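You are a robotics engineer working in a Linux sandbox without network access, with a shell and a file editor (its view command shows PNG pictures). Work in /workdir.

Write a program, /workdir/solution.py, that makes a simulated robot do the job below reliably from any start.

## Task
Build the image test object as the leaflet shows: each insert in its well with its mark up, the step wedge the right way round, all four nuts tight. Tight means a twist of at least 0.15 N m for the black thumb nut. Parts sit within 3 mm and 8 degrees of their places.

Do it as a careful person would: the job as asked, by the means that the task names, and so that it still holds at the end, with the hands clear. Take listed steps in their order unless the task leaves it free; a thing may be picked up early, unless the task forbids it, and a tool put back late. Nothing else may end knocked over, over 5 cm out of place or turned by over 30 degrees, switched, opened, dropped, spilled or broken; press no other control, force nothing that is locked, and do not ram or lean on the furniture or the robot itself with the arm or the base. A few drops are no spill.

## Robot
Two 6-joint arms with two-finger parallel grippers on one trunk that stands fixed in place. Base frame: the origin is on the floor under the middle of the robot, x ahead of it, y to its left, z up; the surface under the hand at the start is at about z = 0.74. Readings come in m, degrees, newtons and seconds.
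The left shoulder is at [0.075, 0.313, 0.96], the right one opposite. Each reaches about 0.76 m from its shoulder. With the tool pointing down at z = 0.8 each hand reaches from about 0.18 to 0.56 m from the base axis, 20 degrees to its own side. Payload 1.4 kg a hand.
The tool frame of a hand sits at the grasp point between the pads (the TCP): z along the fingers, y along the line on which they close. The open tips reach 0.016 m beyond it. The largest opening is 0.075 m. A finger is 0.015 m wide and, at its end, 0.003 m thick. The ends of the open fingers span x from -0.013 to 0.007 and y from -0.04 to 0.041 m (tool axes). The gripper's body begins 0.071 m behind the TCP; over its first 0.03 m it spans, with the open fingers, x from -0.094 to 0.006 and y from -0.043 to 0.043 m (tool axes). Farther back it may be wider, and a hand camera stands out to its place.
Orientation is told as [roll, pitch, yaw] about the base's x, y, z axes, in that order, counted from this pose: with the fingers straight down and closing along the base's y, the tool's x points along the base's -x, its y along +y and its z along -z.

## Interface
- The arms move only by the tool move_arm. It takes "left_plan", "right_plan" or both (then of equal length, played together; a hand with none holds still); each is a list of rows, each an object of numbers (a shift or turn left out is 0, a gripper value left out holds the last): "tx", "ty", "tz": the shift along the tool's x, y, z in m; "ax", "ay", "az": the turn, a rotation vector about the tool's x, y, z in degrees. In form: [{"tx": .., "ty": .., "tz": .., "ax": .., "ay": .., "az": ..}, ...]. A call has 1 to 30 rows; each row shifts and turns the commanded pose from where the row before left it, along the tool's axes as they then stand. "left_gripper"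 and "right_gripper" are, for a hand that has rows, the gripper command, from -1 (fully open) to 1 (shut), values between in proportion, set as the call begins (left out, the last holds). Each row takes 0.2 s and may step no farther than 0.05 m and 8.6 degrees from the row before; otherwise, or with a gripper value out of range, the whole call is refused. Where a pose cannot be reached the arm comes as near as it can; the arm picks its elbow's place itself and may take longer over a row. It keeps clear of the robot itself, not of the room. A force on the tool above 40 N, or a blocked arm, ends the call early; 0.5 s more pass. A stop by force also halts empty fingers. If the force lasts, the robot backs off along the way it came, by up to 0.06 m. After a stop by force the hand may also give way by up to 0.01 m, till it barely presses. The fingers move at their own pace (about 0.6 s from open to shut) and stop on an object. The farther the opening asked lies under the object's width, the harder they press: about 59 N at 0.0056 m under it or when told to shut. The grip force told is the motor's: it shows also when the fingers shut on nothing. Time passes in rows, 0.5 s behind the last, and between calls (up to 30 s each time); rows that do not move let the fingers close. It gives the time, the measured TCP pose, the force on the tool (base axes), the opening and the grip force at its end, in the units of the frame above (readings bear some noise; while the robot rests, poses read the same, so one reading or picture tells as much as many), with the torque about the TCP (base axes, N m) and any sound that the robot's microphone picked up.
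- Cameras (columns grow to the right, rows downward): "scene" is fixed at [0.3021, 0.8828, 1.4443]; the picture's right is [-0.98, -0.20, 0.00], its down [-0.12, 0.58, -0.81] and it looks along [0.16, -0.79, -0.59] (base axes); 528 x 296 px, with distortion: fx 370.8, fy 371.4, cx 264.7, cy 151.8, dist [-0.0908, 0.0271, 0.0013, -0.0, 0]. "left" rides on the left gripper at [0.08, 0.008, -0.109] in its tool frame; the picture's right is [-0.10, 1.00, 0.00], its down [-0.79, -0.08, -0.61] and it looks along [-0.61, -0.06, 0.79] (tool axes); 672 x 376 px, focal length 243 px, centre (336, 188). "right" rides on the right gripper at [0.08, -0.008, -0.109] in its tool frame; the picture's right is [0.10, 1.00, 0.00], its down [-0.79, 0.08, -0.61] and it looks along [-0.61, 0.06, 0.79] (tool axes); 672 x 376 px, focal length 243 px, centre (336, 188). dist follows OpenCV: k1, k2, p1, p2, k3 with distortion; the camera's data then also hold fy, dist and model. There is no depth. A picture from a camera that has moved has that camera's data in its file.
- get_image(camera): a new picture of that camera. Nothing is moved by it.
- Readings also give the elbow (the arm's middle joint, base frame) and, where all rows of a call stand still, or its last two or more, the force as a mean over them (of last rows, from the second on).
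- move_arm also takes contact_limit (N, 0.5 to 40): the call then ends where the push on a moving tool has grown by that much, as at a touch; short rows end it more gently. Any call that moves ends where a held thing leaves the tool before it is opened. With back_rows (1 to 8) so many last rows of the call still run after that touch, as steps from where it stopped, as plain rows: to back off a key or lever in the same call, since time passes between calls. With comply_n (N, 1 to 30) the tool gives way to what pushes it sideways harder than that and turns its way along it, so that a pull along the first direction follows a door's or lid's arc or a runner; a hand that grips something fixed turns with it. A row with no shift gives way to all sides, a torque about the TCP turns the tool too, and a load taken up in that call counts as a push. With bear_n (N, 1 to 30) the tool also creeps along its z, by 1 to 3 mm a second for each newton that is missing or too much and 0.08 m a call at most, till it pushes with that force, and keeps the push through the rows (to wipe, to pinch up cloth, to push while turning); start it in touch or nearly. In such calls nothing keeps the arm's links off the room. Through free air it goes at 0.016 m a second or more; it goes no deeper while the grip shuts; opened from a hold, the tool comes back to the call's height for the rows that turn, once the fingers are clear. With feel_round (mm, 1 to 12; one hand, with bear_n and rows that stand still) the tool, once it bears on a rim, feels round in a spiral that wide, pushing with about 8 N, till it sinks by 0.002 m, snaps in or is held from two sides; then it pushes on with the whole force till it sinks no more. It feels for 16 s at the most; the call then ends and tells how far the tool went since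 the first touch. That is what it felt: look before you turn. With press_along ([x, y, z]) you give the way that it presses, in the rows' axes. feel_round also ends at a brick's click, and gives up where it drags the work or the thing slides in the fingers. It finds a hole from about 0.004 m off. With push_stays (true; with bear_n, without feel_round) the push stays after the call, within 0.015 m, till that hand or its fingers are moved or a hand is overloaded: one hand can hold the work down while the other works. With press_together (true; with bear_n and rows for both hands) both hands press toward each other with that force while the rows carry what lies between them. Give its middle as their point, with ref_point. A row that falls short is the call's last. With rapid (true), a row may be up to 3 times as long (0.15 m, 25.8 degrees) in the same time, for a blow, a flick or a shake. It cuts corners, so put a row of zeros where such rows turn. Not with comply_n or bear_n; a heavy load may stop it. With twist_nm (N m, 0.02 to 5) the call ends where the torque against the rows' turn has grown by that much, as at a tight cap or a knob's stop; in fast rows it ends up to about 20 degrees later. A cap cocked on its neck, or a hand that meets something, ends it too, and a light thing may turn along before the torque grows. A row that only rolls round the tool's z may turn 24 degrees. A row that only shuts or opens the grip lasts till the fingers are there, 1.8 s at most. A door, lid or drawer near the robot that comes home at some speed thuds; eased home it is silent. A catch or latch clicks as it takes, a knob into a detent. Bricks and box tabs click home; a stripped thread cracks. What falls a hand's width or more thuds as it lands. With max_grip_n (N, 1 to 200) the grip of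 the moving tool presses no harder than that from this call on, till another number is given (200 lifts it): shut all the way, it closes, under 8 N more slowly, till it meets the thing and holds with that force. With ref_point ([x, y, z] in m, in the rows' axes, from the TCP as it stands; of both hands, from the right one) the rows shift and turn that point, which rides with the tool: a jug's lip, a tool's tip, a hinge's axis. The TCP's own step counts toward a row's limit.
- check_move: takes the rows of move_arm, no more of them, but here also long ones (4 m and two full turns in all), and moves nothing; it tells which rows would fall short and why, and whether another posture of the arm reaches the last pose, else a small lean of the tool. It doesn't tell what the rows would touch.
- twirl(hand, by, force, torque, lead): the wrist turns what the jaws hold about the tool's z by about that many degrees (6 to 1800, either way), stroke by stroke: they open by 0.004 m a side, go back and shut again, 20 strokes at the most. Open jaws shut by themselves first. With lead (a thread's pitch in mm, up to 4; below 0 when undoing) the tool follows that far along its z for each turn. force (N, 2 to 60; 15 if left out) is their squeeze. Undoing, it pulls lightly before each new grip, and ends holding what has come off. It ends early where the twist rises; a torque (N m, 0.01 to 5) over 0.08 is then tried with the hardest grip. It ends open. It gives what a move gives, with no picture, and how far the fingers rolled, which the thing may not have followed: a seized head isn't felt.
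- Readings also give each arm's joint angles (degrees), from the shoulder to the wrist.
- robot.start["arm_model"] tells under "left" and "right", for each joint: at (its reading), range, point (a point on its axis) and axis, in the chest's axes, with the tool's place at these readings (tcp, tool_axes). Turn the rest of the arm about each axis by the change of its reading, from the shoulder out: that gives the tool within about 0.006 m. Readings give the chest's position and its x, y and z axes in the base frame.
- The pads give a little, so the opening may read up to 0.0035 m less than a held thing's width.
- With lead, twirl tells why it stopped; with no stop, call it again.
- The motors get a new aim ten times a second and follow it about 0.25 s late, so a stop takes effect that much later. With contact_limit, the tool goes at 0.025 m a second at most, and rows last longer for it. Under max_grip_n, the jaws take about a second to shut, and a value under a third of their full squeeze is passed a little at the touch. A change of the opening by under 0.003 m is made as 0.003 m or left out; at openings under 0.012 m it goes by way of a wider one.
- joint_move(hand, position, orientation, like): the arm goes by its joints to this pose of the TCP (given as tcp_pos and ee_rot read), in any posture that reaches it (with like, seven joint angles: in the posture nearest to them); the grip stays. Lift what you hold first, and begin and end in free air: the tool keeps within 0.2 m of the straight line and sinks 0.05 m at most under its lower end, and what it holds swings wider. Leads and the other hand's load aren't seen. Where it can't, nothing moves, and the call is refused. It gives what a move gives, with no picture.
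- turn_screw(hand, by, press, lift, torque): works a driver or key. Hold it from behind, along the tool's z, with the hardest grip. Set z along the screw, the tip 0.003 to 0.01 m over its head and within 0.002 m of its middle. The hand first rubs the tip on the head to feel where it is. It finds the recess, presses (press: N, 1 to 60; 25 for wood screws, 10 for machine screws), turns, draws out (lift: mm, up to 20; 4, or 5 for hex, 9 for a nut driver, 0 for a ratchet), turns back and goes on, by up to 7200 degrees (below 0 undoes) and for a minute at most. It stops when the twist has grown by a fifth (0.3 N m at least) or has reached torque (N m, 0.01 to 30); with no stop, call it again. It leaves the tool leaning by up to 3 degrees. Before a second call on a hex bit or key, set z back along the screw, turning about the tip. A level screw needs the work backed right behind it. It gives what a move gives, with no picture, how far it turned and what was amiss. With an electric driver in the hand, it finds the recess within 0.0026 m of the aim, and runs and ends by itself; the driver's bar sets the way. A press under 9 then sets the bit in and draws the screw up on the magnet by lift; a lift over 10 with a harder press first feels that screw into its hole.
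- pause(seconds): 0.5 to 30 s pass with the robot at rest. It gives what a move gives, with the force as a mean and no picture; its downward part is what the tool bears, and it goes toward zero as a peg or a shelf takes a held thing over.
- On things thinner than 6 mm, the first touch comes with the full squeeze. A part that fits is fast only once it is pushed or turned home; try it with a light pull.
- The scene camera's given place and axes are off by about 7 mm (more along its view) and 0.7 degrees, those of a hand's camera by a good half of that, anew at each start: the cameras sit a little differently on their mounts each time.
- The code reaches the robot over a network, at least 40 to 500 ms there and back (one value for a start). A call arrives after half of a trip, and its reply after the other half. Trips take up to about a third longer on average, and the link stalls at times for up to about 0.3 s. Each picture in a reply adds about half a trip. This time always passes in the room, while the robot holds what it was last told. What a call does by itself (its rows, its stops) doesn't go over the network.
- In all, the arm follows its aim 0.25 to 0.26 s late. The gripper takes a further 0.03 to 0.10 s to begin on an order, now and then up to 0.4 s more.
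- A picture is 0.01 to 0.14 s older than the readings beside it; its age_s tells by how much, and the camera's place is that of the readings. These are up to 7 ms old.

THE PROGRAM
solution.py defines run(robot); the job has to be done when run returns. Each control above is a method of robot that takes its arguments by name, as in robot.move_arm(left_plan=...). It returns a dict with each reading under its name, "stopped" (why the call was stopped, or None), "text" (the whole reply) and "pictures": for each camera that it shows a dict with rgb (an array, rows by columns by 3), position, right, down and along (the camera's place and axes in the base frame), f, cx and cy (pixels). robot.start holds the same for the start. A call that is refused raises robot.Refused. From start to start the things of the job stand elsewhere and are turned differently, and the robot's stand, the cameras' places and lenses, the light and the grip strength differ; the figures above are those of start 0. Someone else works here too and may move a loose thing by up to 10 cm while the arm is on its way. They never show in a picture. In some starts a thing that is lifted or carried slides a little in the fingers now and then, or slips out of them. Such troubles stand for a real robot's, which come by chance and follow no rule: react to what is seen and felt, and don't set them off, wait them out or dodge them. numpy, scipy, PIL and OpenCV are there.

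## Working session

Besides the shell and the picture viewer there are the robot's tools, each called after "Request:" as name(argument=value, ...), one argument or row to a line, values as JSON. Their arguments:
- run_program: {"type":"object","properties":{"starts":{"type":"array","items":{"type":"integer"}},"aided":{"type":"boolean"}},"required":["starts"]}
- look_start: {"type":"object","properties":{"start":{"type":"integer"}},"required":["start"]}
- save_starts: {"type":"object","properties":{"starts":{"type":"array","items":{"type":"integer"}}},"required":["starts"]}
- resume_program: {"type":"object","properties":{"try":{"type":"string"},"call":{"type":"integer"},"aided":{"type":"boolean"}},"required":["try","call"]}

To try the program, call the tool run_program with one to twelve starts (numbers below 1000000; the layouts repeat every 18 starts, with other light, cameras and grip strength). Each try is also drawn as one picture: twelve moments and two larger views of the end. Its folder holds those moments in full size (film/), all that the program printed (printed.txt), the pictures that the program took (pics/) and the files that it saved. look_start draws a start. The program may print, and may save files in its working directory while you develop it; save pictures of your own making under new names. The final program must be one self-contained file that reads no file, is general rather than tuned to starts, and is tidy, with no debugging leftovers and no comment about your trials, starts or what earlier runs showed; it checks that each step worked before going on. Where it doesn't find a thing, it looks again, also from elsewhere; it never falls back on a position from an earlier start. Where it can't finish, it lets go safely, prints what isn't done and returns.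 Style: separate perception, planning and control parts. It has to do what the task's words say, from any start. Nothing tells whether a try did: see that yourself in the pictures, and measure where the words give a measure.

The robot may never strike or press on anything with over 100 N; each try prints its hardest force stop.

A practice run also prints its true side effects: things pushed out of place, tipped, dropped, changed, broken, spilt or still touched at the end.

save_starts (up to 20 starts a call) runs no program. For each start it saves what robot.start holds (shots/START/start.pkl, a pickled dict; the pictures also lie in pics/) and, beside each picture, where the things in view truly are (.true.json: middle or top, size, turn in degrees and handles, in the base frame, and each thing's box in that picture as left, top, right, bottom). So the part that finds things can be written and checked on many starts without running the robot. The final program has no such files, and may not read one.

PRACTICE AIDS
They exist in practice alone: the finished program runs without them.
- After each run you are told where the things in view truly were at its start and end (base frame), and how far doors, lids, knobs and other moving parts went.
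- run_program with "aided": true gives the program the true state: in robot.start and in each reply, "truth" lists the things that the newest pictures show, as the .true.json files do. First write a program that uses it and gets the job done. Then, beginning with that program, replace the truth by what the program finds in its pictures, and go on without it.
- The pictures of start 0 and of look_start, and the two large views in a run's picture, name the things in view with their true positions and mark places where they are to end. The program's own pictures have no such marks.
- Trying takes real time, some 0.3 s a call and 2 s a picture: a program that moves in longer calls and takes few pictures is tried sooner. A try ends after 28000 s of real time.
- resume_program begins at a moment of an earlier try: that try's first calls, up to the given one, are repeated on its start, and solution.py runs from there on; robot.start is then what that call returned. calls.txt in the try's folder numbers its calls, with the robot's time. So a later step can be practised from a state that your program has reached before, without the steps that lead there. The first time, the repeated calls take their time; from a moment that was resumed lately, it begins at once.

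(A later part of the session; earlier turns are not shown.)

```bash
cd /workdir && cat src/head.txt src/d_parts.py
```

```text
"""Builds the image test object as its leaflet shows.

Both arms calibrate themselves on the pink plate and map the table with their hand cameras. One of
them slides the plate within reach. Then the parts go on in the leaflet's order: nine inserts, the
step wedge, four spacers, the cover, four thumb nuts and the plug. Each part is looked at before it
is taken, in the fingers, and in its seat; a part that has moved, slipped or fallen is sought anew.

The file has three parts after the geometry that they share: perception, planning and control.
"""

from c_plate import *
# ----------------------------------------------------------------------------
# Perception: the kinds of loose part
# ----------------------------------------------------------------------------

TRAY_FLOOR = 0.744
CELL = 0.0015
GREY_HUE, TABLE_HUE = (0.32, 0.355, 0.325), TABLE_COLOUR / 3


def likeness(colours, hue, tolerance):
    """How like a hue some colours are, whatever their brightness; 0 where out of sight."""
    shares = (colours + 5e-4) / (colours + 5e-4).sum(-1, keepdims=True)
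    return np.nan_to_num(np.exp(-(np.linalg.norm(shares - np.float32(hue), axis=-1) / tolerance) ** 4))


def prominence(light):
    """The logarithm of each cell's brightness over that of its surroundings."""
    levels = 40 * np.log(np.nan_to_num(light, nan=0.15) / 0.002 + 1)
    return (levels - cv2.medianBlur(np.uint8(np.minimum(levels, 255)), 41)) / 40


def disc(size):
    return cv2.getStructuringElement(cv2.MORPH_ELLIPSE, (size, size))


def whiteness(colours):
    return likeness(colours, GREY_HUE, 0.09) * np.clip(prominence(colours.min(2)) / 0.8, 0, 1)


def blackness(colours):
    """Dark spots, without thin lines such as the shadow of a rim."""
    dark = likeness(colours, GREY_HUE, 0.18) * np.clip(-prominence(colours.max(2)) / 1.3, 0, 1)
    return cv2.morphologyEx(dark, cv2.MORPH_OPEN, disc(11))


def peaks(score, least, most=14):
    """Cells whose score is the highest of their neighbourhood, best first."""
    rows, columns = np.nonzero((score == cv2.dilate(score, np.ones((15, 15), np.uint8))) & (score > least))
    return sorted(zip(rows, columns), key=lambda cell: -score[cell])[:most]


def ring_edges(centre, outer, inner, count):
    hole = circle_edges(centre, inner, BLACK, round(count * inner / outer) + 4)
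    return np.vstack([circle_edges(centre, outer, WHITE, count), hole])


def floor_height(view, point):
    """The height of the tray or the table near a point, by the colour around it."""
    around = view.from_above((point * (1, 1, 0) + TRAY_FLOOR * UP + 0.024 * spokes(24))[None])
    grey, green = (likeness(around, hue, 0.06).sum() for hue in (GREY_HUE, TABLE_HUE))
    return TRAY_FLOOR if grey >= green else TABLE


class Kind:
    """What all kinds share. A part's frame is at half its height, with z up as it stands.

    symmetry is the turn after which it looks the same (0: any), width what the fingers span,
    grip how far over its foot they end, sway how far it may tip between them, balance how far
    along its y its weight lies, and top holds the edges that show once it is seated.
    """

    symmetry, weight, balance, sway, hue = 0, 0.0, 0.0, 2.0, GREY_HUE
    top = np.zeros((0, 12))

    def __init__(self, name, width, height, grip):
        self.name, self.width, self.height, self.grip = name, width, height, grip

    @property
    def span(self):
        """How far the part reaches from its middle."""
        return np.linalg.norm(self.corners[:, :2], axis=1).max()

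    def resting(self, frame, floor):
        return shifted(frame, UP * (floor - apply(frame, self.corners)[:, 2].min()))

    def settled(self, frame):
        """The pose into which the part rocks when it is let go."""
        if abs(frame[2, 2]) < 0.7:
            return lying_pose(frame[:3, 3], bearing(frame[:3, 2]))
        upright = flat_pose(*frame[:3, 3], yaw_of(frame))
        return upright if frame[2, 2] > 0 else overturned(upright)

    def takes(self, yaws):
        """Whether a hand at these yaws to the part can take it."""
        return np.ones(len(yaws), bool)

    def posts(self, frame):
        """Upright cylinders (x, y, radius, top) that hide what the part hides."""
        return []

    def with_mark(self, view, frame):
        """The frame turned to where the part's mark points."""
        return frame

    def turned_like(self, frame, other):
        """The frame, turned as near to the other as the part's symmetry allows."""
        angle = yaw_of(inverse(frame) @ other) * (max(lean_of(frame), lean_of(other)) < 45)
        return spun(frame, angle - (wrap(angle, self.symmetry) if self.symmetry else 0))

    def rivals(self, frame):
        """Poses that one view alone may confuse with this one."""
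        return []

    def lodgings(self, depth):
        """Poses, from that of its seat, in which the part may stay on its way in."""
        return [pose(rise * UP) for rise in np.arange(0, depth + 0.002, 0.004)]


class Round(Kind):
    """A cylinder, perhaps with a bore. contrast is how it differs from the ground."""

    neck = 0.0

    def __init__(self, name, radius, height, grip, hue, contrast, bore=0.0, fillet=0.0006):
        super().__init__(name, 2 * radius, height, grip)
        self.radius, self.hue, self.contrast, self.bore, self.fillet = radius, hue, np.array(contrast), bore, fillet
        self.white = hue == GREY_HUE and self.contrast.sum() > 0
        self.corners = np.vstack([radius * spokes(12) + end * UP * height / 2 for end in (-1, 1)])
        self.bulk = self.corners

    def outline(self, eye):
        half = self.height / 2
        return cylinder_edges(eye, self.radius, -half, half, self.fillet, ANY if self.white else self.contrast)

    def shape(self, eye):
        half, rows = self.height / 2, [self.outline(eye)]
        if abs(eye[2]) - half > 0.25 * np.linalg.norm(eye):
            face = (0, 0, math.copysign(half, eye[2]))
            if eye[2] > 0 and len(self.top):
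                rows = [rows[0][rows[0][:, 2] < half - self.fillet], self.top]
            if self.white:
                rows.append(circle_edges(face, self.radius, ANY, 24)[spokes(24) @ eye > self.radius])
            if self.bore:
                rows.append(circle_edges(face, self.bore, BLACK, 12))
        return np.vstack(rows)

    def patches(self, eye):
        """Points of the surface that face the eye, and their hues."""
        around, sight = spokes(24), unit(eye)
        side = [self.radius * out + UP * (self.neck / 2 + (self.height - self.neck) * share)
                for out in around[around @ sight > 0.35] for share in (-0.25, 0, 0.25)]
        end = [0.6 * self.radius * out + UP * math.copysign(self.height / 2, eye[2])
               for out in around if abs(sight[2]) > 0.35]
        end_hue = GREY_HUE if len(self.top) and eye[2] > 0 else self.hue
        return np.array(side + end), np.array([self.hue] * len(side) + [end_hue] * len(end))

    def blocks(self, frame):
        """The room that the part takes, as rows of x, y, yaw, half sizes, rounding and top."""
        axis, top = frame[:3, 2], apply(frame, self.corners)[:, 2].max()
        return [(*frame[:2, 3], bearing(axis), self.height / 2 * math.hypot(*axis[:2]), 0, self.radius, top)]

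    @property
    def reversible(self):
        return not (self.neck or len(self.top))

    def rivals(self, frame):
        return [frame, overturned(frame)] if 25 < lean_of(frame) < 155 and not self.reversible else []

    def posts(self, frame):
        return [(*frame[:2, 3], self.radius, frame[2, 3] + self.height / 2)]

    def guesses(self, view, centre, distance, deck):
        """For each spot that looks like this kind: poses that stand, that have fallen, and that lean on something."""
        rise = self.height * (0.4 if len(self.top) else 0.8)
        grid = level_grid(centre, distance, CELL, (deck or TRAY_FLOOR) + rise)
        colours = view.from_above(grid)
        evidence = (whiteness(colours) if self.white else blackness(colours) if self.hue == GREY_HUE
                    else likeness(colours, self.hue, 0.19))
        for cell in peaks(cv2.GaussianBlur(evidence, (0, 0), 0.7 * self.radius / CELL), 0.13):
            pixel = view.project(grid[cell])
            floor = deck or floor_height(view, view.on_level(pixel, TRAY_FLOOR + 0.008))
            spot = view.on_level(pixel, floor + rise) * (1, 1, 0)
            away = 0.005 * unit((spot - view.eye) * (1, 1, 0))
            standing = [pose(spot + k * away + UP * (floor + self.height / 2)) for k in (0, 1, -1, 2, -2)]
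            middle = view.on_level(pixel, floor + self.radius)
            fallen = [lying_pose(middle, yaw) for yaw in range(0, 180 if self.reversible else 360, 30)]
            leaning = [frame @ pose(rotation=turn((0, tip, 0))) @ pose(shift * UP)
                       for frame in fallen for tip, shift in box((-60, -30, 30, 60), (0, 0.005))]
            yield standing, fallen + ([] if self.reversible else [overturned(frame) for frame in standing]), leaning


class Nut(Round):
    """A thumb nut: a wide head on a thin neck."""

    neck, neck_radius = 0.005, 0.007

    def outline(self, eye):
        half = self.height / 2
        head, neck = (self.radius, self.neck - half, half), (self.neck_radius, -half, self.neck - half)
        outlines = [cylinder_edges(eye, *head, self.fillet, BLACK), cylinder_edges(eye, *neck, self.fillet, BLACK, 24)]
        return np.vstack([rows[~crossing(eye, rows[:, :3], *other)] for rows, other in zip(outlines, (neck, head))])


class Insert(Round):
    """An insert. The dark mark on its white label repeats so many times a turn, first at mark_yaw."""

    def __init__(self, name, hue, contrast, repeats=0, mark_yaw=0):
        super().__init__(name, 0.011, 0.028, 0.014, hue, contrast, fillet=0.0012)
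        self.repeats, self.mark_yaw, self.symmetry = repeats, mark_yaw, repeats and 360 // repeats
        self.top = circle_edges((0, 0, self.height / 2 - 0.0007), 0.0083, -self.contrast, 24)

    def with_mark(self, view, frame):
        if not self.repeats:
            return frame
        label = level_grid((0, 0), 0.0075, 0.0003, self.height / 2)
        light = sample(view.image, view.project(apply(frame, label)), 0).sum(2) + 1e-6
        ink = 1 - light / cv2.morphologyEx(light, cv2.MORPH_CLOSE, disc(15))
        spots = label @ (1, 1j, 0)
        wave = ink * np.exp(1j * self.repeats * np.angle(spots) - ((np.abs(spots) - 0.0045) / 0.0018) ** 2)
        return spun(frame, np.degrees(np.angle(wave.sum())) / self.repeats - self.mark_yaw)


class Wedge(Kind):
    """The step wedge, with its high end toward its +y."""

    symmetry, weight, balance, sway = 360, 0.6, 0.004, 4.0
    treads = [(0.0144 * (step - 2), 0.002 + 0.003 * step) for step in range(5)]
    corners = box((-0.008, 0.008), (-0.036, 0.036), (-0.014, 0.014)) - np.outer([0, 1, 0, 0] * 2, 0.012 * UP)
    bulk = filled(corners)
    top = np.vstack([line_edges((side * 0.008, y - 0.006, z), (side * 0.008, y + 0.006, z), (side, 0, 0), ANY, 0.002)
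                     for (y, z), side in itertools.product(treads, (1, -1))])

    def takes(self, yaws):
        return yaws % 180 == 90

    def rivals(self, frame):
        return [spun(frame, flip) @ pose((0, 0.0144 * steps, 0)) for flip in (0, 180) for steps in range(-2, 3)]

    def lodgings(self, depth):
        return super().lodgings(depth) + [pose((0, end * shift, depth / 2), turn((8 * end, 0, 0)))
                                          for end in (1, -1) for shift in (0.002, 0.004, 0.006, 0.008)]

    def shape(self, eye):
        def across(y, z, side, colour):
            return line_edges((-0.006, y, z), (0.006, y, z), (0, side, 0), colour, 0.002)

        rows = [self.top, across(-0.036, 0.002, -1, ANY), across(0.036, 0.014, 1, ANY)]
        if abs(eye[1]) > 0.05:
            rows.append(across(math.copysign(0.036, eye[1]), -0.014, np.sign(eye[1]), ANY))
        for y, z in self.treads[1:]:
            if y - 0.0072 - eye[1] > 0.2 * np.linalg.norm(eye):
                rows += [across(y - 0.0072, z, -1, WHITE), across(y - 0.0072, z - 0.003, 1, WHITE)]
        return np.vstack(rows)

    def patches(self, eye):
        points = np.array([(x, y, z) for y, z in self.treads for x in (-0.004, 0.004)])
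        return points, np.array([self.hue] * len(points))

    def blocks(self, frame):
        return [(*frame[:2, 3], bearing(frame[:3, 1]), 0.036, 0.008 + 0.006 * abs(frame[2, 0]), 0,
                 apply(frame, self.corners)[:, 2].max())]

    def posts(self, frame):
        return [(x, y, 0.008, z) for x, y, z in apply(frame, [(0, y, z) for y, z in self.treads])]

    def guesses(self, view, centre, distance, deck):
        grid = level_grid(centre, distance + 0.05, CELL, (deck or TRAY_FLOOR) + 0.022)
        evidence = whiteness(view.from_above(grid)) ** 0.5
        yaws, scores = range(0, 180, 10), []
        for yaw in yaws:
            x, y, _ = np.moveaxis(np.abs(level_grid((0, 0), 0.048, CELL, 0) @ turn((0, 0, yaw))), 2, 0)
            bar = (x < 0.008) & (y < 0.036)
            rim = (x < 0.016) & (y < 0.046) & ~bar
            scores.append(cv2.filter2D(evidence, -1, np.float32(bar / bar.sum() - rim / rim.sum())))
        for cell in peaks(np.max(scores, 0), 0.2, 4):
            floor = deck or floor_height(view, grid[cell])
            middle = view.on_level(view.project(grid[cell]), floor + 0.022) - 0.008 * UP
            yaw = yaws[np.argmax([score[cell] for score in scores])]
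            yield [[flat_pose(*middle, yaw + spin) for spin in (0, 8, -8, 180, 188, 172)]]


class Cover(Kind):
    """The clear cover, which shows only by the white rims of its holes and of its collar."""

    symmetry, weight, sheet = 180, 1.9, 0.006
    holes = np.array([(x, y, -0.0035) for x, y in STUDS])
    corners = box(*np.outer(PLATE_HALF, (-1, 1)), (-0.0095, -0.0035))
    bulk = filled(corners, 0.008)
    top = np.vstack([ring_edges(hole, 0.0083, 0.0037, 16) for hole in holes]
                    + [ring_edges((0, 0, 0.0095), 0.018, 0.013, 20)])

    def takes(self, yaws):
        """Only so do the rims of two holes show while it is held."""
        return np.abs(wrap(yaws - 90, 180)) < 45

    def shape(self, eye):
        return self.top

    def patches(self, eye):
        points = np.vstack([hole + 0.006 * spokes(6) for hole in self.holes])
        return points, np.array([self.hue] * len(points))

    def blocks(self, frame):
        x, y, z = frame[:3, 3]
        return [(x, y, yaw_of(frame), *PLATE_HALF, 0, z - 0.0035), (x, y, 0, 0, 0, 0.018, z + 0.0095)]

    def posts(self, frame):
        return [(*frame[:2, 3], 0.018, frame[2, 3] + self.height / 2)]

    def guesses(self, view, centre, distance, deck):
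        grid = level_grid(centre, distance + 0.12, CELL, (deck or TRAY_FLOOR) + self.sheet)
        evidence = whiteness(view.from_above(grid))
        score = cv2.GaussianBlur(evidence, (0, 0), 0.006 / CELL) - cv2.GaussianBlur(evidence, (0, 0), 0.012 / CELL)
        spots = np.array([grid[cell] for cell in peaks(score, 0.08, 24)]).reshape(-1, 3)
        found = []
        for first, second in itertools.permutations(spots, 2):
            for one, other in itertools.combinations(self.holes[:3], 2):
                if abs(np.linalg.norm(second - first) / np.linalg.norm(other - one) - 1) < 0.05:
                    frame = flat_pose(0, 0, 0, bearing(second - first) - bearing(other - one))
                    frame = shifted(frame, (first + second) / 2 - apply(frame, (one + other) / 2))
                    collar = view.on_level(view.project(apply(frame, 0.0095 * UP)), grid[0, 0, 2])
                    marks = np.vstack([apply(frame, self.holes), collar + 0.0155 * spokes(6)])
                    cells = (marks - grid[0, 0])[None, :, :2] / CELL
                    holes, rim = sample(score, cells[:, :4], 0), sample(evidence, cells[:, 4:], 0)
                    found.append((np.minimum(holes, 0.15).sum() + 0.3 * rim.mean(), frame))
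        yield [[frame for _, frame in sorted(found, key=lambda entry: -entry[0])[:6]]]


BLUE = Insert("blue insert", (0.04, 0.21, 0.75), (-0.6, -0.4, 0), repeats=2, mark_yaw=45)
YELLOW = Insert("yellow insert", (0.6, 0.39, 0.01), (0.25, 0.25, -1), repeats=5)
GREEN = Insert("green insert", (0.05, 0.78, 0.17), (-0.5, 0, -0.5))
SPACER = Round("spacer", 0.008, 0.018, 0.006, GREY_HUE, WHITE, bore=0.0034)
NUT = Nut("nut", 0.0122, 0.014, 0.0045, GREY_HUE, BLACK, bore=0.003)
PLUG = Round("red plug", 0.012, 0.022, 0.0135, (0.87, 0.07, 0.06), (0, -0.6, -0.4), fillet=0.002)
WEDGE = Wedge("step wedge", 0.016, 0.028, 0.013)
COVER = Cover("cover", 0.036, 0.019, 0.0085)
KINDS = [BLUE, YELLOW, GREEN, PLUG, COVER, WEDGE, NUT, SPACER]


class Sighting:
    """A kind of part fitted to a view from a guess, and how well its edges and colours agree.

    Only what lies above a height in the part's frame is taken to show.
    """

    def __init__(self, view, kind, guess, spread, above=-1.0, **options):
        def shape(eye):
            rows = kind.shape(eye)
            return rows[rows[:, 2] > above]

        fit = Fit([view], shape, guess, spread, **options)
        self.view, self.kind, self.quality = view, kind, fit.quality
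        self.pose = kind.with_mark(view, fit.pose) if lean_of(fit.pose) < 20 else fit.pose
        self.share = fit.matches[0].share
        points, hues = kind.patches(apply(inverse(fit.pose), view.eye))
        colours = view.from_above(apply(fit.pose, points)[None])[0]
        seen = np.isfinite(colours).all(1) & (points[:, 2] > above)
        tolerance = {WEDGE: 0.1, COVER: 0.1, SPACER: 0.15}.get(kind, 0.22)
        self.colour = likeness(colours[seen], hues[seen], tolerance).sum() / max(seen.sum(), 1)
        self.score = self.colour * (fit.support - 0.5 * (len(fit.misses) - fit.support))
        self.good = self.quality > 0.55 and self.colour > 0.7 and self.share > 0.45
        self.range = np.linalg.norm(fit.pose[:3, 3] - view.eye)


def best_sighting(view, kind, guesses, spread, **options):
    sightings = [Sighting(view, kind, guess, spread, **options) for guess in guesses]
    return max(sightings, key=lambda sighting: (sighting.good, sighting.score), default=None)


def detect(view, kind, centre, distance, fallen, deck=None):
    """All good sightings of a kind within about that distance of centre: on the ground, or at a deck's height."""
    spreads = [[0.006, 0.006, 0.002, 0.3, 0.3, 6], [0.006, 0.006, 0.002, 0.3, 0.3, 20], [0.006] * 3 + [15, 15, 20]]
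    found, qualities = [], (0, 0.7, 0.8 if kind.hue == GREY_HUE else 0.68)
    for groups in kind.guesses(view, centre, distance, deck):
        best = None
        for guesses, spread, least in zip(groups if fallen else groups[:1], spreads, qualities):
            other = best_sighting(view, kind, guesses, spread)
            if other and other.good and other.quality > least and (not best or other.score > best.score):
                best = other
            if best and best.quality > 0.85:
                break
        found += [best] if best else []
    return found
```

```bash
cd /workdir && cat src/c_plate.py src/e_bench.py
```

```text
from b_edges import *
# ----------------------------------------------------------------------------
# Perception: the pink plate (+x toward its slot, +y away from its chest wall side)
# ----------------------------------------------------------------------------

TABLE = 0.74
PLATE_TOP = 0.76
PLATE_HALF = np.array([0.1, 0.0675])
PLATE_CORNERS = box(*np.outer(PLATE_HALF, (-1, 1)), (0,))
WELL_RADIUS, WELL_DEPTH = 0.0115, 0.01
WELLS = {(column, row): (-0.016 + 0.038 * column, 0.038 * row) for column in (-1, 0, 1) for row in (-1, 0, 1)}
SLOT, SLOT_HALF = (0.05925, 0.0), (0.00875, 0.03675)
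STUDS = [(-0.086, -0.054), (0.086, 0.054), (-0.086, 0.054), (0.086, -0.054)]
STUD_RADIUS, STUD_HEIGHT = 0.003, 0.031
TABLE_COLOUR = np.array([0.72, 1.3, 0.98])
WORK_CENTRE = np.array([0.45, 0.0, PLATE_TOP])
PINK = (1, -0.3, 0)


def plate_shift(one, other):
    """How far the corners of the plate move between two poses."""
    return np.linalg.norm(apply(one, PLATE_CORNERS) - apply(other, PLATE_CORNERS), axis=1).max()


def colour_gains(view):
    """White balance that gives the bare table its usual colour."""
    colours = view.from_above(level_grid(WORK_CENTRE - (0.1, 0, 0), 0.2, 0.005, TABLE))
    colours = colours[np.isfinite(colours).all(2)] + 1e-3
    shares = colours / colours.mean(1, keepdims=True)
    greenness = shares[:, 1] - shares[:, 0]
    return np.float32(TABLE_COLOUR / np.median(shares[greenness >= np.percentile(greenness, 60)], 0))


def plate_shape(seats):
    """Edges of the plate's face and of the tops of the parts in these seats, where nothing hides them."""
    hollows = np.vstack([circle_edges((*well, 0), WELL_RADIUS, PINK, 24) for well in WELLS.values()]
                        + [rectangle_edges((*SLOT, 0), *SLOT_HALF, PINK)])
    hollows[:, 6:9] *= -1
    rows = np.vstack([hollows, rectangle_edges((0, 0, 0), *PLATE_HALF, PINK)]
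                     + [seat.kind.top + np.r_[seat.frame[:3, 3], np.zeros(9)] for seat in seats])
    posts = np.array([(x, y, STUD_RADIUS, STUD_HEIGHT) for x, y in STUDS]
                     + [post for seat in seats for post in seat.kind.posts(seat.frame)])
    offset, rise = posts[:, :2] - rows[:, None, :2], posts[:, 3] - rows[:, 2:3]

    def shape(eye):
        sight = eye - rows[:, :3]
        slope = (sight[:, :2] / sight[:, 2:])[:, None]
        height = np.clip((offset * slope).sum(2) / (np.square(slope).sum(2) + 1e-9), 0, rise)
        gaps = np.linalg.norm(offset - slope * height[..., None], axis=2) - posts[:, 2]
        return rows[((gaps > 0.0015) | (rise < 0.002)).all(1)]
    return shape


def plate_template(cell, yaw, scale):
    x, y, _ = np.moveaxis(level_grid((0, 0), 0.135, cell, 0) @ turn((0, 0, yaw)) / scale, 2, 0)
    beyond = np.maximum(np.abs(x) - PLATE_HALF[0], np.abs(y) - PLATE_HALF[1])
    template = np.select([beyond < 0, beyond < 0.014], [1.0, -1.0])
    for well in WELLS.values():
        template[np.hypot(x - well[0], y - well[1]) < WELL_RADIUS] = -2
    template[(np.abs(x - SLOT[0]) < SLOT_HALF[0]) & (np.abs(y) < SLOT_HALF[1])] = -2
    return np.float32(template / scale)


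def plate_guesses(view, centre, distance, yaws):
    """The likeliest poses of the plate within some distance of centre, best first."""
    cell = 0.003
    grid = level_grid(centre, distance + 0.135, cell, PLATE_TOP)
    red, green, blue = np.moveaxis(view.from_above(grid), 2, 0)
    pink = np.nan_to_num(np.tanh(((red - green) / (red + green + 0.01) - 0.07) / 0.06))
    pink[blue < 0.2 * red] = -1
    found = []
    for yaw in yaws:
        for scale in (0.9, 1.0, 1.1):
            template = plate_template(cell, yaw, scale)
            _, score, _, (column, row) = cv2.minMaxLoc(cv2.matchTemplate(pink, template, cv2.TM_CCORR))
            middle = grid[row + len(template) // 2, column + len(template) // 2]
            found.append((score, flat_pose(*(view.eye + (middle - view.eye) / scale), yaw)))
    guesses = [guess for _, guess in sorted(found, key=lambda entry: -entry[0])[:4]]
    return guesses + [spun(guesses[0], 180)]


def fit_plate(view, seats, guesses, spread, least):
    """The best fit of the plate from some guesses; None if fewer than so many edge points show."""
    shape = plate_shape(seats)
    best = max((Fit([view], shape, guess, spread, (9, 7, 5, 4, 3, 2.5, 2, 2)) for guess in guesses),
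               key=lambda fit: fit.support)
    return best if best.support > least and best.quality > 0.55 else None
from d_parts import *
# ----------------------------------------------------------------------------
# Perception: the leaflet's seats, and what is known of the bench
# ----------------------------------------------------------------------------

PLATFORM = (0.0, 0.0, 0, 0.165, 0.5, 0, 0.865)
COVER_TOP = SPACER.height + COVER.sheet


class Seat:
    """A part's place on the plate. depth is how far the part goes down from where it first touches,
    and sunk how much of it is then hidden in a hollow."""

    def __init__(self, kind, place, foot, depth, hollow=False):
        self.kind, self.depth, self.sunk = kind, depth, depth + 0.001 if hollow else -0.001
        self.frame = pose((*place, foot + kind.height / 2))

    def flaw(self, lodging):
        """How far a pose, from that of the seat, is from home. Up to 1 will do."""
        yaw = wrap(yaw_of(lodging), self.kind.symmetry) if self.kind.symmetry else 0
        return max(lodging[2, 3] / (0.004 if self.kind is SPACER else 0.0025), abs(yaw) / 5)


def leaflet():
    """The seats in the order of the leaflet's steps."""
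    wells = {BLUE: [(-1, 1), (0, 0), (1, -1)], YELLOW: [(0, 1), (1, 0), (-1, -1)], GREEN: [(1, 1), (-1, 0), (0, -1)]}
    return ([Seat(kind, WELLS[well], -WELL_DEPTH, WELL_DEPTH, True) for kind in wells for well in wells[kind]]
            + [Seat(WEDGE, SLOT, -WELL_DEPTH, WELL_DEPTH, True)]
            + [Seat(SPACER, stud, 0, STUD_HEIGHT) for stud in STUDS]
            + [Seat(COVER, (0, 0), SPACER.height, STUD_HEIGHT - SPACER.height)]
            + [Seat(NUT, stud, COVER_TOP, STUD_HEIGHT - COVER_TOP) for stud in STUDS]
            + [Seat(PLUG, (0, 0), COVER_TOP, COVER.height - COVER.sheet, True)])


class Part:
    """A loose part as it is remembered."""

    def __init__(self, kind, frame, evidence=0.0):
        self.kind, self.pose, self.evidence = kind, frame, evidence
        self.range, self.views, self.doubts = math.inf, [], 0

    def update(self, sighting):
        """Takes the pose of the nearest or newest sighting, after all views have judged its rivals."""
        self.evidence += sighting.colour * sighting.quality * (1.5 * sighting.quality - 0.5)
        if sighting.range < max(1.15 * self.range, 0.2):
            self.pose, self.range = self.kind.turned_like(sighting.pose, self.pose), sighting.range
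            self.views.insert(0, sighting.view)
        else:
            self.views.append(sighting.view)
        trials = [[Sighting(view, self.kind, rival, [0.003, 0.003, 0.001, 0.3, 0.3, 3]) for view in self.views[:8]]
                  for rival in self.kind.rivals(self.pose)]
        if trials:
            self.pose = max(trials, key=lambda trial: sum(entry.score for entry in trial))[0].pose

    @property
    def fallen(self):
        return lean_of(self.pose) > 45

    def doubt(self):
        """With each doubt it takes more sightings for the part to count again."""
        self.doubts += 1
        self.evidence, self.range, self.views = -0.3 * self.doubts, math.inf, []


class Ground:
    """A map of the table: where it is bare, and where something other than a tray lies on it."""

    CELL, ORIGIN, SIZE = 0.004, np.array([0.16, -0.64]), (320, 150)

    def __init__(self):
        self.grid = np.dstack([np.indices(self.SIZE)[::-1].transpose(1, 2, 0) * self.CELL + self.ORIGIN,
                               np.full(self.SIZE, TABLE)])
        self.seen, self.bare, self.tray = np.zeros((3, *self.SIZE), bool)

    def add(self, view):
        colours = cv2.GaussianBlur(view.from_above(self.grid), (3, 3), 0.5)
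        near = np.linalg.norm(self.grid - view.eye, axis=2) < 0.45
        self.seen |= near & np.isfinite(colours).all(2)
        self.bare |= near & (likeness(colours, TABLE_HUE, 0.045) > 0.5)
        self.tray |= near & (likeness(colours, GREY_HUE, 0.06) > 0.5)

    def clear(self, plate):
        """Takes the table under the plate, and just around it, as bare."""
        self.bare |= (np.abs(apply(inverse(plate), self.grid)[..., :2]) < PLATE_HALF + 0.012).all(2)

    def depth_in(self, area):
        """How far each cell lies within an area, specks aside."""
        area = cv2.medianBlur(np.uint8(area), 3)
        return cv2.distanceTransform(area, cv2.DIST_L2, 5) * self.CELL

    def room(self, points):
        """The distance from each point to the end of the bare table; below 0 beyond it."""
        field = self.depth_in(self.bare) - self.depth_in(~self.bare)
        cells = np.clip(np.round((points[..., :2] - self.ORIGIN) / self.CELL).astype(int), 0,
                        np.array(self.SIZE[::-1]) - 1)
        return field[cells[..., 1], cells[..., 0]]

    def heaps(self):
        """Blocks for whatever lies about that is not of the job, taken to rise steeply from its edge."""
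        inside = self.depth_in(self.seen & ~self.bare & ~self.tray)[::5, ::5]
        return [(x, y, 0, 0, 0, 0.014, TABLE + min(0.02 + 2 * depth, 0.11))
                for (x, y, _), depth in zip(self.grid[::5, ::5][inside > 0.015], inside[inside > 0.015])]


class Bench:
    """The plate, the seats that are filled, the loose parts and the ground."""

    PLATE_BOX = box(*np.outer(PLATE_HALF, (-1, 1)), (TABLE - PLATE_TOP, STUD_HEIGHT))

    def __init__(self):
        self.plate, self.seats, self.filled, self.parts, self.ground = None, leaflet(), [], [], Ground()

    def blocks(self, but=None):
        """All that stands in the hand's way, but one part or seat, or the plate."""
        rows = [PLATFORM, (0, 0, 0, 1, 1, 0, TABLE)] + self.ground.heaps()
        for part in itertools.chain(*map(self.likeliest, KINDS)):
            rows += part.kind.blocks(part.pose) if part is not but else []
        if self.plate is not None and but is not self.plate:
            plate = levelled(self.plate, PLATE_TOP)
            rows.append((*plate[:2, 3], yaw_of(plate), *PLATE_HALF, 0, PLATE_TOP))
            rows += [(*apply(plate, (*stud, 0))[:2], 0, 0, 0, STUD_RADIUS, PLATE_TOP + STUD_HEIGHT) for stud in STUDS]
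            for seat in self.filled:
                rows += seat.kind.blocks(plate @ seat.frame) if seat is not but else []
        return np.array(rows)

    def track_plate(self, view, distance=0.12):
        """Finds the plate in a view, near where it lay if it is still there; returns the fit or None."""
        fit, centre = None, WORK_CENTRE
        if self.plate is not None:
            centre = self.plate[:3, 3]
            fit = fit_plate(view, self.filled, [levelled(self.plate, PLATE_TOP)], [0.006] * 3 + [1.0] * 3, 50)
        if fit is None or fit.quality < 0.7:
            guesses = plate_guesses(view, centre, distance, range(0, 360, 6))
            fits = [fit, fit_plate(view, self.filled, guesses, [0.02] * 3 + [5] * 3, 90)]
            fit = max(filter(None, fits), key=lambda fit: fit.support, default=None)
        if fit:
            self.plate = fit.pose
        return fit

    def on_plate(self, frame):
        return (np.abs(apply(inverse(self.plate), frame[:3, 3])[:2]) < PLATE_HALF).all()

    def sightings(self, view, kind, centre, distance, fallen):
        """The parts of a kind that show around centre. If they may have fallen, then also on the plate."""
        found = [entry for entry in detect(view, kind, centre, distance, fallen) if not self.on_plate(entry.pose)]
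        if fallen:
            deck = PLATE_TOP + (STUD_HEIGHT if kind is COVER else 0 if self.missing(COVER) else COVER_TOP)
            found += [entry for entry in detect(view, kind, self.plate[:3, 3], 0.125, fallen, deck)
                      if self.on_plate(entry.pose)]
        rays = [unit(entry.pose[:3, 3] - view.eye) for entry in found]
        return [entry for entry, ray in zip(found, rays)
                if not any(other.score > entry.score and np.linalg.norm(ray - its) * entry.range < kind.span
                           for other, its in zip(found, rays))]

    def observe(self, views, fallen=False):
        """Remembers the parts that show in some views.

        Kinds that are plain to see come first and then count as hiding the views, so that their
        white or dark spots are not taken for other parts.
        """
        solids = [apply(self.plate, self.PLATE_BOX)]
        if fallen:
            solids = [apply(self.plate @ seat.frame, seat.kind.corners) for seat in self.filled
                      if seat.kind is not COVER]
        for kind in KINDS:
            views = [view.without(solids, 1) for view in views]
            for view in views if self.missing(kind) else []:
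                for sighting in self.sightings(view, kind, view.on_level(view.centre * (1, 0.6), TABLE), 0.2, fallen):
                    if sighting.range < 0.38 and 0.17 < sighting.pose[0, 3] < 0.7:
                        self.remember(sighting)
            solids = [apply(part.pose, kind.corners) for part in self.likeliest(kind)]
            for part in self.parts:
                if part.kind is kind and part.evidence > 0.3 and part not in self.likeliest(kind):
                    part.doubt()

    def remember(self, sighting):
        kind = sighting.kind
        known = [part for part in self.parts
                 if part.kind is kind and apart(part.pose, sighting.pose) < kind.span + 0.008]
        if not known:
            known = [Part(kind, sighting.pose)]
            self.parts += known
        known[0].update(sighting)

    def confirm(self, view, part):
        """Looks for a part close to where it is remembered; tells whether it is there."""
        spread, kind, guess = [0.006, 0.006, 0.001, 0.3, 0.3, 5], part.kind, part.pose
        if abs(wrap(lean_of(guess), 90)) > 4:
            spread = [0.006, 0.006, 0.004, 6, 6, 6]
        elif not self.on_plate(guess):
            guess = kind.resting(guess, floor_height(view, guess[:3, 3]))
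        guesses = [shifted(guess, shift) for shift in np.vstack([np.zeros(3), 0.005 * spokes(6), 0.011 * spokes(12)])]
        best = best_sighting(view, kind, guesses, spread)
        if not best.good or best.quality < 0.75:
            guesses = [sighting.pose for sighting in self.sightings(view, kind, guess[:3, 3], 0.05, True)
                       if apart(sighting.pose, guess) < 0.025]
            best = best_sighting(view, kind, guesses + [best.pose], spread)
        if best.good:
            part.update(best)
        return best.good

    def lodging(self, view, seat):
        """The pose of its part from that of a seat; None if no such part shows there."""
        frame, kind = self.plate @ seat.frame, seat.kind
        solids = [apply(self.plate @ other.frame, other.kind.corners) for other in self.filled
                  if other.frame[2, 3] > seat.frame[2, 3] - 0.008 and other.kind is not COVER
                  and apart(self.plate @ other.frame, view.camera) < apart(frame, view.camera) - 0.01]
        if kind is SPACER:
            solids.append(apply(frame, box((-0.003, 0.003), (-0.003, 0.003), (0.009, 0.022))))
        best = best_sighting(view.without(solids, 1), kind, [frame @ way for way in kind.lodgings(seat.depth)],
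                             [0.0005, 0.0005, 0.004, 0.5, 0.5, 1], above=seat.sunk - kind.height / 2)
        found = inverse(frame) @ best.pose
        return found if best.quality > 0.55 and best.colour > 0.5 and found[2, 3] > -0.0035 else None

    def open_seats(self):
        return [seat for seat in self.seats if seat not in self.filled]

    def missing(self, kind):
        return sum(seat.kind is kind for seat in self.open_seats())

    def likeliest(self, kind):
        """The remembered parts of a kind, no more than there can be."""
        parts = [part for part in self.parts if part.kind is kind and part.evidence > 0.3]
        return sorted(parts, key=lambda part: -part.evidence)[:self.missing(kind)]
```

```bash
cd /workdir && cat src/g_plan.py; cat tmp/dev_solution.py; cat tmp/x3.py
```

```text
from f_model import *
# ----------------------------------------------------------------------------
# Planning: clearance, paths and viewpoints
# ----------------------------------------------------------------------------

LOW_THINGS = (0, 0, 0, 1, 1, 0, TABLE + 0.035)


@functools.lru_cache(maxsize=None)
def hand_points(width):
    return np.vstack([filled(solid) for solid in hand_solids(width) + [CAMERA_BOX]])


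def clearance(points, blocks, enough=0.03):
    """The least gap between points and blocks. Passing over a block counts 4 mm more."""
    low, high = points.min(0), points.max(0)
    size = (np.hypot(blocks[:, 3], blocks[:, 4]) + blocks[:, 5] + enough)[:, None]
    near = ((blocks[:, :2] > low[:2] - size) & (blocks[:, :2] < high[:2] + size)).all(1)
    least = enough
    for x, y, yaw, half_x, half_y, rounding, top in blocks[near & (blocks[:, 6] > low[2] - enough)]:
        lower = points[points[:, 2] < top + least]
        east, north, (cosine, sine, _) = lower[:, 0] - x, lower[:, 1] - y, heading(yaw)
        beside = np.hypot(np.maximum(np.abs(east * cosine + north * sine) - half_x, 0),
                          np.maximum(np.abs(north * cosine - east * sine) - half_y, 0)) - rounding
        least = np.maximum(beside, lower[:, 2] - top + 0.004).min(initial=least)
    return least


def eased(steps):
    """Shares of a way that is that many full steps long, slow at both ends."""
    count = max(1, math.ceil(steps) + 1)
    sizes = np.minimum(1, np.minimum((np.arange(count) + 1) / 2, (count - np.arange(count) - 0.3) / 2))
    while steps / sizes.sum() > 1:
        sizes = np.insert(sizes, len(sizes) // 2, 1)
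    return np.cumsum(sizes) / sizes.sum()


def follow(model, start, tools):
    """The joint path through some tool poses; None if one is out of reach."""
    path = [start]
    for tool in tools:
        path.append(model.solve(tool, path[-1], elbow=15.5, margin=0.5))
        if path[-1] is None:
            return None
    return path[1:]


def line(model, start, goal, pace=0.015):
    """A straight path from some joints to a tool pose, in steps of at most pace."""
    tool = model.tool(start)
    way = difference(goal, tool)
    steps = max(np.linalg.norm(way[:3]) / pace, np.linalg.norm(way[3:]) / 6)
    return follow(model, start, [nudged(tool, way * share) for share in eased(steps)])


def rolls(tool, frame, angle):
    """Tool poses that turn about a frame's z, in quick rows."""
    return [spun(frame, angle * share) @ inverse(frame) @ tool for share in eased(abs(angle) / 22)]


def sweep(model, start, goal):
    """A smooth joint path that does not sag below the line between its ends."""
    tools = [model.tool(start + (goal - start) * share) for share in np.linspace(0, 1, 7)]
    steps = np.array([difference(after, before) for before, after in zip(tools, tools[1:])])
    length = np.maximum(np.linalg.norm(steps[:, :3], axis=1) / 0.036, np.linalg.norm(steps[:, 3:], axis=1) / 7)
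    path = []
    for share in eased(6 * length.max()):
        joints = start + (goal - start) * share
        tool = model.tool(joints)
        sag = tools[0][2, 3] + share * (tools[-1][2, 3] - tools[0][2, 3]) - tool[2, 3]
        raised = model.solve(shifted(tool, sag * UP), joints) if sag > 0.002 else None
        path.append(joints if raised is None else raised)
    return path


def lift(model, start, level):
    """A path that raises the tool to a level, and draws it in where the arm would not reach that high."""
    tool, path, drawn = model.tool(start), [start], 0.0
    rise, inward = level - tool[2, 3], -heading(model.azimuth(tool[:3, 3]))
    for share in eased(rise / 0.025) if rise > 0.002 else []:
        while not (step := follow(model, path[-1], [shifted(tool, share * rise * UP + drawn * inward)])):
            drawn += 0.004
            if drawn > share * rise:
                return None
        path += step
    return path


def route(model, start, goal, points, blocks):
    """A path up, across and down that keeps some points of the tool frame well clear of the blocks."""
    lowest = min(model.tool(joints)[2, 3] for joints in (start, goal))
    blocks, options = np.vstack([blocks, LOW_THINGS]), []
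    for rise in (0, 0.015, 0.03, 0.045, 0.06, 0.08, 0.1, 0.12, 0.15):
        up, down = (lift(model, joints, lowest + rise) for joints in (start, goal))
        if up is None or down is None:
            break
        across = sweep(model, up[-1], down[-1])
        gap = min(clearance(apply(model.tool(joints), points), blocks) for joints in up[-1:] + across)
        options.append((gap - 0.05 * rise if gap > 0 else rise - 1, up[1:] + across + down[-2::-1]))
        if gap > 0.018:
            break
    return max(options, key=lambda option: option[0])[1]


def viewpoint(model, blocks, target, height, swing, least_tilt=0):
    """Joints from which the camera, that high above target, sees it clear of the fingers."""
    for rise, tilt in itertools.product((0, 0.03, 0.06), range(least_tilt, 45, 5)):
        tool = tool_pose((0, 0, 0), model.azimuth(target) + model.side * swing, tilt)
        ray = tool[:3, :3] @ (-0.3, 0, 0.95)
        tool = shifted(tool, target - ray * (height + rise) / -ray[2] - tool[:3, :3] @ model.mount[:3, 3])
        joints = model.solve(tool, elbow=32)
        if joints is not None and clearance(apply(tool, hand_points(OPEN)), blocks) > 0.025:
            return joints
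    return None


# ----------------------------------------------------------------------------
# Planning: how to take a part and where to put it
# ----------------------------------------------------------------------------

YAWS, TILTS = np.arange(0, 360, 18), np.arange(0, 50, 10)
TAKING, LEAVING = 0.018, 0.007
FINGER_TIPS = box((-0.005, 0.006), (0,), (0.016,))
TIP_FROM, TIP_TO = -28, 42
RELAY_EFFORT, DETOUR_EFFORT = 4.0, 25.0


def grasp_pose(kind, yaw, tilt):
    """The tool's pose in the frame of a standing part."""
    tool = tool_pose((0, 0, 0), yaw, tilt)
    pad, tips = apply(tool, (0, 0, 0.011)), apply(tool, FINGER_TIPS)
    return shifted(tool, (-pad[0], kind.balance - pad[1], kind.grip - kind.height / 2 - tips[:, 2].min()))


def headroom(kind, frame, tool):
    """How far the tool must rise for its finger tips to be level with the top of a part."""
    return apply(frame, kind.corners)[:, 2].max() - apply(tool, FINGER_TIPS)[:, 2].min()


def effort(model, tool, width, blocks):
    """How awkward a tool pose is, by a straight elbow, a wrist near its end and things close by."""
    joints = model.solve(tool, elbow=24, margin=3) if model.distance(tool[:3, 3]) < 0.7 else None
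    if joints is None:
        return math.inf
    points = apply(tool, hand_points(round(width, 3)))
    gap = min(clearance(points, blocks, 0.008), clearance(points, np.array([PLATFORM]), 0.04) - 0.019)
    if gap < 0.001:
        return math.inf
    elbow = joints[2] + min(0, model.bend(joints)[2])
    return (max(0, 52 - elbow) / 14) ** 2 + (joints[5] / 110) ** 4 + ((0.008 - gap) / 0.004) ** 2


def efforts(model, kind, frame, room, blocks, wanted):
    """The efforts of holding a part at frame, by tilt and by yaw, for the wanted yaws."""
    table = np.full((len(TILTS), len(YAWS)), math.inf)
    for row, column in itertools.product(range(len(TILTS)), np.flatnonzero(wanted)):
        tool = frame @ grasp_pose(kind, YAWS[column], TILTS[row])
        table[row, column] = effort(model, tool, kind.width + room, blocks) + (TILTS[row] / 28) ** 2
    return table


def spins(kind):
    return range(0, 360, kind.symmetry or YAWS[1])


def stroke(model, frame, blocks):
    """The effort of turning a nut at frame clockwise, and the hand's first and last yaw in that frame."""
    yaws = model.azimuth(frame[:3, 3]) - yaw_of(frame) + np.arange(108, -109, -12)
    gains = [1 - effort(model, frame @ grasp_pose(NUT, yaw, 0), NUT.width + 0.01, blocks) / 6 for yaw in yaws]
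    gain, first, last = max((sum(gains[first:last + 1]), first, last)
                            for first, last in itertools.combinations(range(len(yaws)), 2))
    return 8 * (1 - gain / len(yaws)) if gain > 3 else math.inf, yaws[first], yaws[last]


def seat_efforts(model, bench, seat):
    """The efforts of seating a part, by the tilt and the yaw with which it was taken."""
    kind, frame, blocks = seat.kind, levelled(bench.plate, PLATE_TOP) @ seat.frame, bench.blocks()
    if kind is NUT:
        return np.where(TILTS == 0, stroke(model, frame, blocks)[0], math.inf)[:, None] + np.zeros(len(YAWS))
    table = 1.5 * efforts(model, kind, frame, LEAVING, blocks, kind.takes(YAWS))
    return np.min([np.roll(table, -spin // YAWS[1], 1) for spin in spins(kind)], 0)


def free_spots(bench, kind, hands, near, but=None):
    """Bare spots of the table, well apart: first those near some points, handy for (arm, tilt) pairs and
    far from tall things."""
    spots = bench.ground.grid[::4, ::4].reshape(-1, 3)
    spots = spots[(bench.ground.room(spots) > kind.span + 0.018) & (spots[:, 0] > 0.25)]
    costs = sum(np.linalg.norm(spots - point, axis=1) for point in near) / 0.1
    for model, tilt in hands:
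        costs += (np.maximum(0, np.abs(model.distance(spots) - 0.35 - 0.004 * tilt) - 0.06) / 0.03) ** 2
        costs += (np.maximum(0, 0.29 + 0.002 * tilt - spots[:, 0]) / 0.03) ** 2
    heaps = np.array([heap[:2] for heap in bench.ground.heaps() if heap[6] > TABLE + 0.08] or [(0, 0)])
    costs += (np.maximum(0, 0.17 - cdist(spots[:, :2], heaps).min(1)) / 0.025) ** 2
    blocks, given = bench.blocks(but)[2:], []
    for spot in spots[np.argsort(costs)]:
        if (all(np.linalg.norm(spot - other) > 0.05 for other in given)
                and clearance(spot[None] - 0.1 * UP, blocks, 0.2) > kind.span + 0.03):
            given.append(spot)
            yield pose(spot + UP * kind.height / 2)


def choose_grasp(bench, models, part, seat, room):
    """The arm and the grasp with which to take a part, and the pose at which to set it down and
    take it anew, if it does not go straight to its seat. None if there is no way."""
    kind, blocks = part.kind, bench.blocks(part)
    takes = {model: efforts(model, kind, part.pose, room, blocks, kind.takes(YAWS)) for model in models}
    leaves = {model: seat_efforts(model, bench, seat) for model in models}
    options = [(takes[model] + leaves[model], model, None) for model in models]
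    for giver, taker in itertools.product(models, repeat=2):
        least = takes[giver].min() + min(leaves[taker].min(), DETOUR_EFFORT) + RELAY_EFFORT
        hands = [(model, TILTS[table.min(1).argmin()]) for model, table in ((giver, takes[giver]), (taker, leaves[taker]))]
        for spot in itertools.islice(free_spots(bench, kind, hands, (part.pose[:3, 3], bench.plate[:3, 3]), part), 5):
            if least + 1 >= min(option[0].min() for option in options):
                break
            tables = {model: efforts(model, kind, spot, TAKING, blocks, YAWS >= 0) for model in {giver, taker}}
            for shift, yaw in enumerate(YAWS):
                there = {model: np.roll(table, -shift, 1) for model, table in tables.items()}
                onward = min((there[taker] + leaves[taker]).min(), DETOUR_EFFORT) + RELAY_EFFORT
                options.append((takes[giver] + there[giver] + onward, giver, spun(spot, yaw)))
    table, model, spot = min(options, key=lambda option: option[0].min())
    row, column = np.unravel_index(table.argmin(), table.shape)
    return (model, grasp_pose(kind, YAWS[column], TILTS[row]), spot) if table.min() < math.inf else None


def fallen_grasps(kind, frame, tilts, either_way):
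    """Tool poses that take a fallen part, with its top end ahead of the camera unless either way will do."""
    height = np.ptp(apply(frame, kind.corners)[:, 2])
    body = Kind(kind.name, kind.width, height, max(0.003, height / 2 - 0.007))
    yaws = YAWS if lean_of(frame) > 135 else [bearing(frame[:3, 2]), bearing(-frame[:3, 2])][:1 + either_way]
    return [flat_pose(*frame[:3, 3], yaw) @ grasp_pose(body, 0, tilt) for yaw in yaws for tilt in tilts]


def choose_righting(bench, models, part, room):
    """As choose_grasp, for a fallen part: the hand tips it by nearly a quarter turn toward upright,
    or else lays it where it can do so next."""
    kind, blocks, options = part.kind, bench.blocks(part), []
    tip = lean_of(part.pose) - 90 * (lean_of(part.pose) > 100)

    def easiest(model, frame, tilts, either_way, room):
        tools = fallen_grasps(kind, frame, tilts, either_way)
        return sorted(((effort(model, tool, kind.width + room, blocks), inverse(frame) @ tool) for tool in tools),
                      key=lambda option: option[0])[:4]

    for model in models:
        tippings = easiest(model, part.pose, [TIP_FROM], kind.reversible, room)
        shiftings = easiest(model, part.pose, TILTS, True, room)
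        spots = itertools.islice(free_spots(bench, kind, [(model, -10)], [part.pose[:3, 3]], part), 8)
        for spot, swing in itertools.product(spots, range(-60, 61, 30)):
            yaw = model.azimuth(spot[:3, 3]) + swing
            lying = lying_pose(spot[:3, 3], yaw) if lean_of(part.pose) < 135 else overturned(spun(spot, yaw))
            lying, tipped = kind.resting(lying, TABLE), tool_pose(spot[:3, 3], yaw, min(TIP_FROM + tip, TIP_TO))
            later = easiest(model, lying, [TIP_FROM], False, TAKING)[0][0] + DETOUR_EFFORT
            moves = [(cost, grasp, kind.resting(tipped @ pose(rotation=grasp[:3, :3].T), TABLE))
                     for cost, grasp in tippings]
            moves += [(cost + later, grasp, lying) for cost, grasp in shiftings]
            options += [(cost + effort(model, goal @ grasp, kind.width + LEAVING, blocks), model, grasp, goal)
                        for cost, grasp, goal in moves if cost < math.inf]
    best = min(options, key=lambda option: option[0], default=[math.inf])
    return best[1:] if best[0] < math.inf else None


def choose_spin(model, kind, grip, frame, blocks):
    """The turn about its axis with which a held part is put at frame most easily; None if none will do."""
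    cost, spin = min((effort(model, spun(frame, spin) @ inverse(grip), kind.width + LEAVING, blocks), spin)
                     for spin in spins(kind))
    return spin if cost < math.inf else None


# ----------------------------------------------------------------------------
# Planning: bringing the plate within reach
# ----------------------------------------------------------------------------

WEB = Kind("web between two wells", 0.015, WELL_DEPTH, 0.0025)
WEBS = [flat_pose(x, y, -WELL_DEPTH / 2, yaw)
        for x, y, yaw in ((0.003, 0, 90), (-0.016, 0.019, 0), (-0.016, -0.019, 0))]
PLATE_RIM = np.vstack([rectangle_edges((0, 0, 0), *PLATE_HALF, ANY, 0.016)[:, :2], PLATE_CORNERS[:, :2]])


def carried(places, points):
    """Points of the plate's frame for rows of x, y and yaw."""
    turned = np.exp(1j * np.radians(places[..., 2:])) * (points @ (1, 1j))
    return np.stack([turned.real, turned.imag], -1) + places[..., None, :2]


def place_efforts(bench, models, places):
    """How awkward the open seats are with the plate at each of these places."""
    total = np.zeros(len(places))
    for seat in bench.open_seats():
        points = carried(places, seat.frame[None, :2, 3])[:, 0]
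        sources = np.array([part.pose[:3, 3] for part in bench.likeliest(seat.kind)] or [WORK_CENTRE])
        supplier = min(models, key=lambda model: model.distance(sources).mean())
        handy, scale = (0.42, 0.018) if seat.kind is NUT else (0.47, 0.04)
        total += np.min([(np.maximum(0, model.distance(points) - handy) / scale) ** 2
                         + RELAY_EFFORT * (model is not supplier) for model in models], 0)
        total += (np.maximum(0, 0.275 - points[:, 0]) / 0.018) ** 2
    return total


def plate_route(bench, models):
    """Places (x, y, yaw) over which to slide the plate: out to a free spot, round, and to its goal."""
    start = np.r_[bench.plate[:2, 3], yaw_of(bench.plate)]
    xs, ys = np.arange(0.28, 0.5, 0.01), np.arange(-0.16, 0.17, 0.01)
    goals = box(xs, ys, start[2] + np.arange(-100, 101, 10))
    gaps = bench.ground.room(carried(goals, PLATE_RIM)).min(1)
    costs = (place_efforts(bench, models, goals) + np.abs(goals[:, 2] - start[2]) / 90
             + (np.maximum(0, 0.016 - gaps) / 0.004) ** 2)
    if place_efforts(bench, models, start[None])[0] < costs.min() + 3:
        return []
    options = []
    for index in np.argsort(costs)[:200:5]:
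        turning = box(xs, ys)
        corners = [np.broadcast_to(start, (len(turning), 3)), np.insert(turning, 2, start[2], 1),
                   np.insert(turning, 2, goals[index, 2], 1), np.broadcast_to(goals[index], (len(turning), 3))]
        ways = np.hstack([np.linspace(first, last, 12, axis=1) for first, last in zip(corners, corners[1:])])
        gaps = bench.ground.room(carried(ways, PLATE_RIM)).min(2)
        totals = (costs[index] + ((np.maximum(0, 0.016 - gaps) / 0.005) ** 2).mean(1) * 4
                  + np.linalg.norm(np.diff(ways[..., :2], axis=1), axis=2).sum(1) / 0.1)
        options.append((totals.min(), [corner[totals.argmin()] for corner in corners]))
    corners = min(options, key=lambda option: option[0])[1]
    return [first + (last - first) * share for first, last in zip(corners, corners[1:]) if np.any(first != last)
            for share in eased(np.linalg.norm((last - first) / (0.012, 0.012, 5)))]


def choose_haul(bench, models, places):
    """The arm and the hold (in the plate's frame) that slide the plate over the most of these places."""
    plates = [levelled(bench.plate, PLATE_TOP)] + [flat_pose(x, y, PLATE_TOP, yaw) for x, y, yaw in places]
    blocks, options = bench.blocks(bench.plate), []
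    for model, web, yaw, tilt in itertools.product(models, WEBS, (0, 180), (0, 10, 20, 27)):
        hold = web @ grasp_pose(WEB, yaw, tilt)
        costs = list(itertools.takewhile(math.isfinite, (effort(model, plate @ hold, WEB.width + 0.005, blocks)
                                                         for plate in plates)))
        if len(costs) > 1:
            cost = costs[0] + (tilt / 15) ** 2 + 100 * np.linalg.norm(web[:2, 3]) + 20 * (1 - len(costs) / len(plates))
            options.append((cost, model, hold, plates[1:len(costs)]))
    return min(options, key=lambda option: option[0])[1:] if options else None
import sys, glob, json, traceback; sys.path[:0]=['/workdir','/workdir/src']
import devlog
from devlog import *
def run(robot):
    C=json.load(open('/workdir/tmp/cfg.json')); robot=Spy(robot); first=0
    if C.get('run'):
        first=C['ck']; job=restore(glob.glob('/workdir/runs/%s*/ck%02d.pkl'%(C['run'],first))[0],robot)
    else: job=Job(robot)
    JOB[0]=job
    try:
        if C.get('script'): exec(open('/workdir/tmp/'+C['script']+'.py').read(),dict(globals(),job=job,robot=robot)); return
        for k,step in list(enumerate(job.steps()))[first:C.get('stop',99)]:
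            step(); checkpoint(job,k+1)
    except Exception as e:
        note(traceback.format_exc()); print('FAILED',repr(e))
    finally:
        if not C.get('stop') and not C.get('script'): job.withdraw(); final(job)
        save(start=robot.start)
b=job.bench; seat=b.seats[15]; arm=job.active; H=arm.hand
def tr(what):
    out=[]
    for cam in ('scene',H):
        T=robot.get_image(camera=cam)['truth']; c=(b.plate@seat.frame)[:3,3]
        out+=['%s %.1f z%.2f'%(t['name'][:5],t['yaw'],t['centre'][2]*1e3) for t in T if 'pink' in t['name'] or 'nut' in t['name'] and np.linalg.norm(t['centre']-c)<.04]
    note('EXP',what,out)
def tool(yaw,rise=0.): return b.plate@seat.frame@pose(rise*UP)@grasp_pose(NUT,yaw,0)
_,first,last=stroke(arm.model,b.plate@seat.frame,b.blocks()); mid=(first+last)/2
for force,angles in ((25,(2.4,)*5),(59,(1,1.5,2,2.4,2.4,2.4,3,3)),(59,(-1,-1.5,-2,-2.4,-2.4,-3,-3,-3,-3,-3))):
    job.approach(arm,lambda:tool(mid,.028),.04); tr('before'); arm.slide(tool(mid,.024),tool(mid),free=True); arm.close(force); frame=b.plate@seat.frame
    for a in angles:
        t0=arm.tool; goal=rolls(t0,frame,-a)[-1]; arm.trace([goal]*2,relax=False)
        qc=arm.model.chain.solve(arm.command,arm.joints); J=arm.model.chain.jacobian(arm.joints)[1]; r=arm.reply
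        tau=np.degrees(J[:3].T@r[H+'_contact_force'])+J[3:].T@r[H+'_wrist_torque']
        note('EXP',force,a,'went %.1f'%difference(t0,arm.tool)[5],'lag %.1f'%difference(arm.tool,goal)[5],'dq',(qc-arm.joints)[3:],'tau',tau[3:]*100,'Mz',r[H+'_wrist_torque'][2],'w',arm.width,r[H+'_gripper_force'])
    arm.release(.04); arm.slide(shifted(arm.tool,.04*UP)); tr('after')
```

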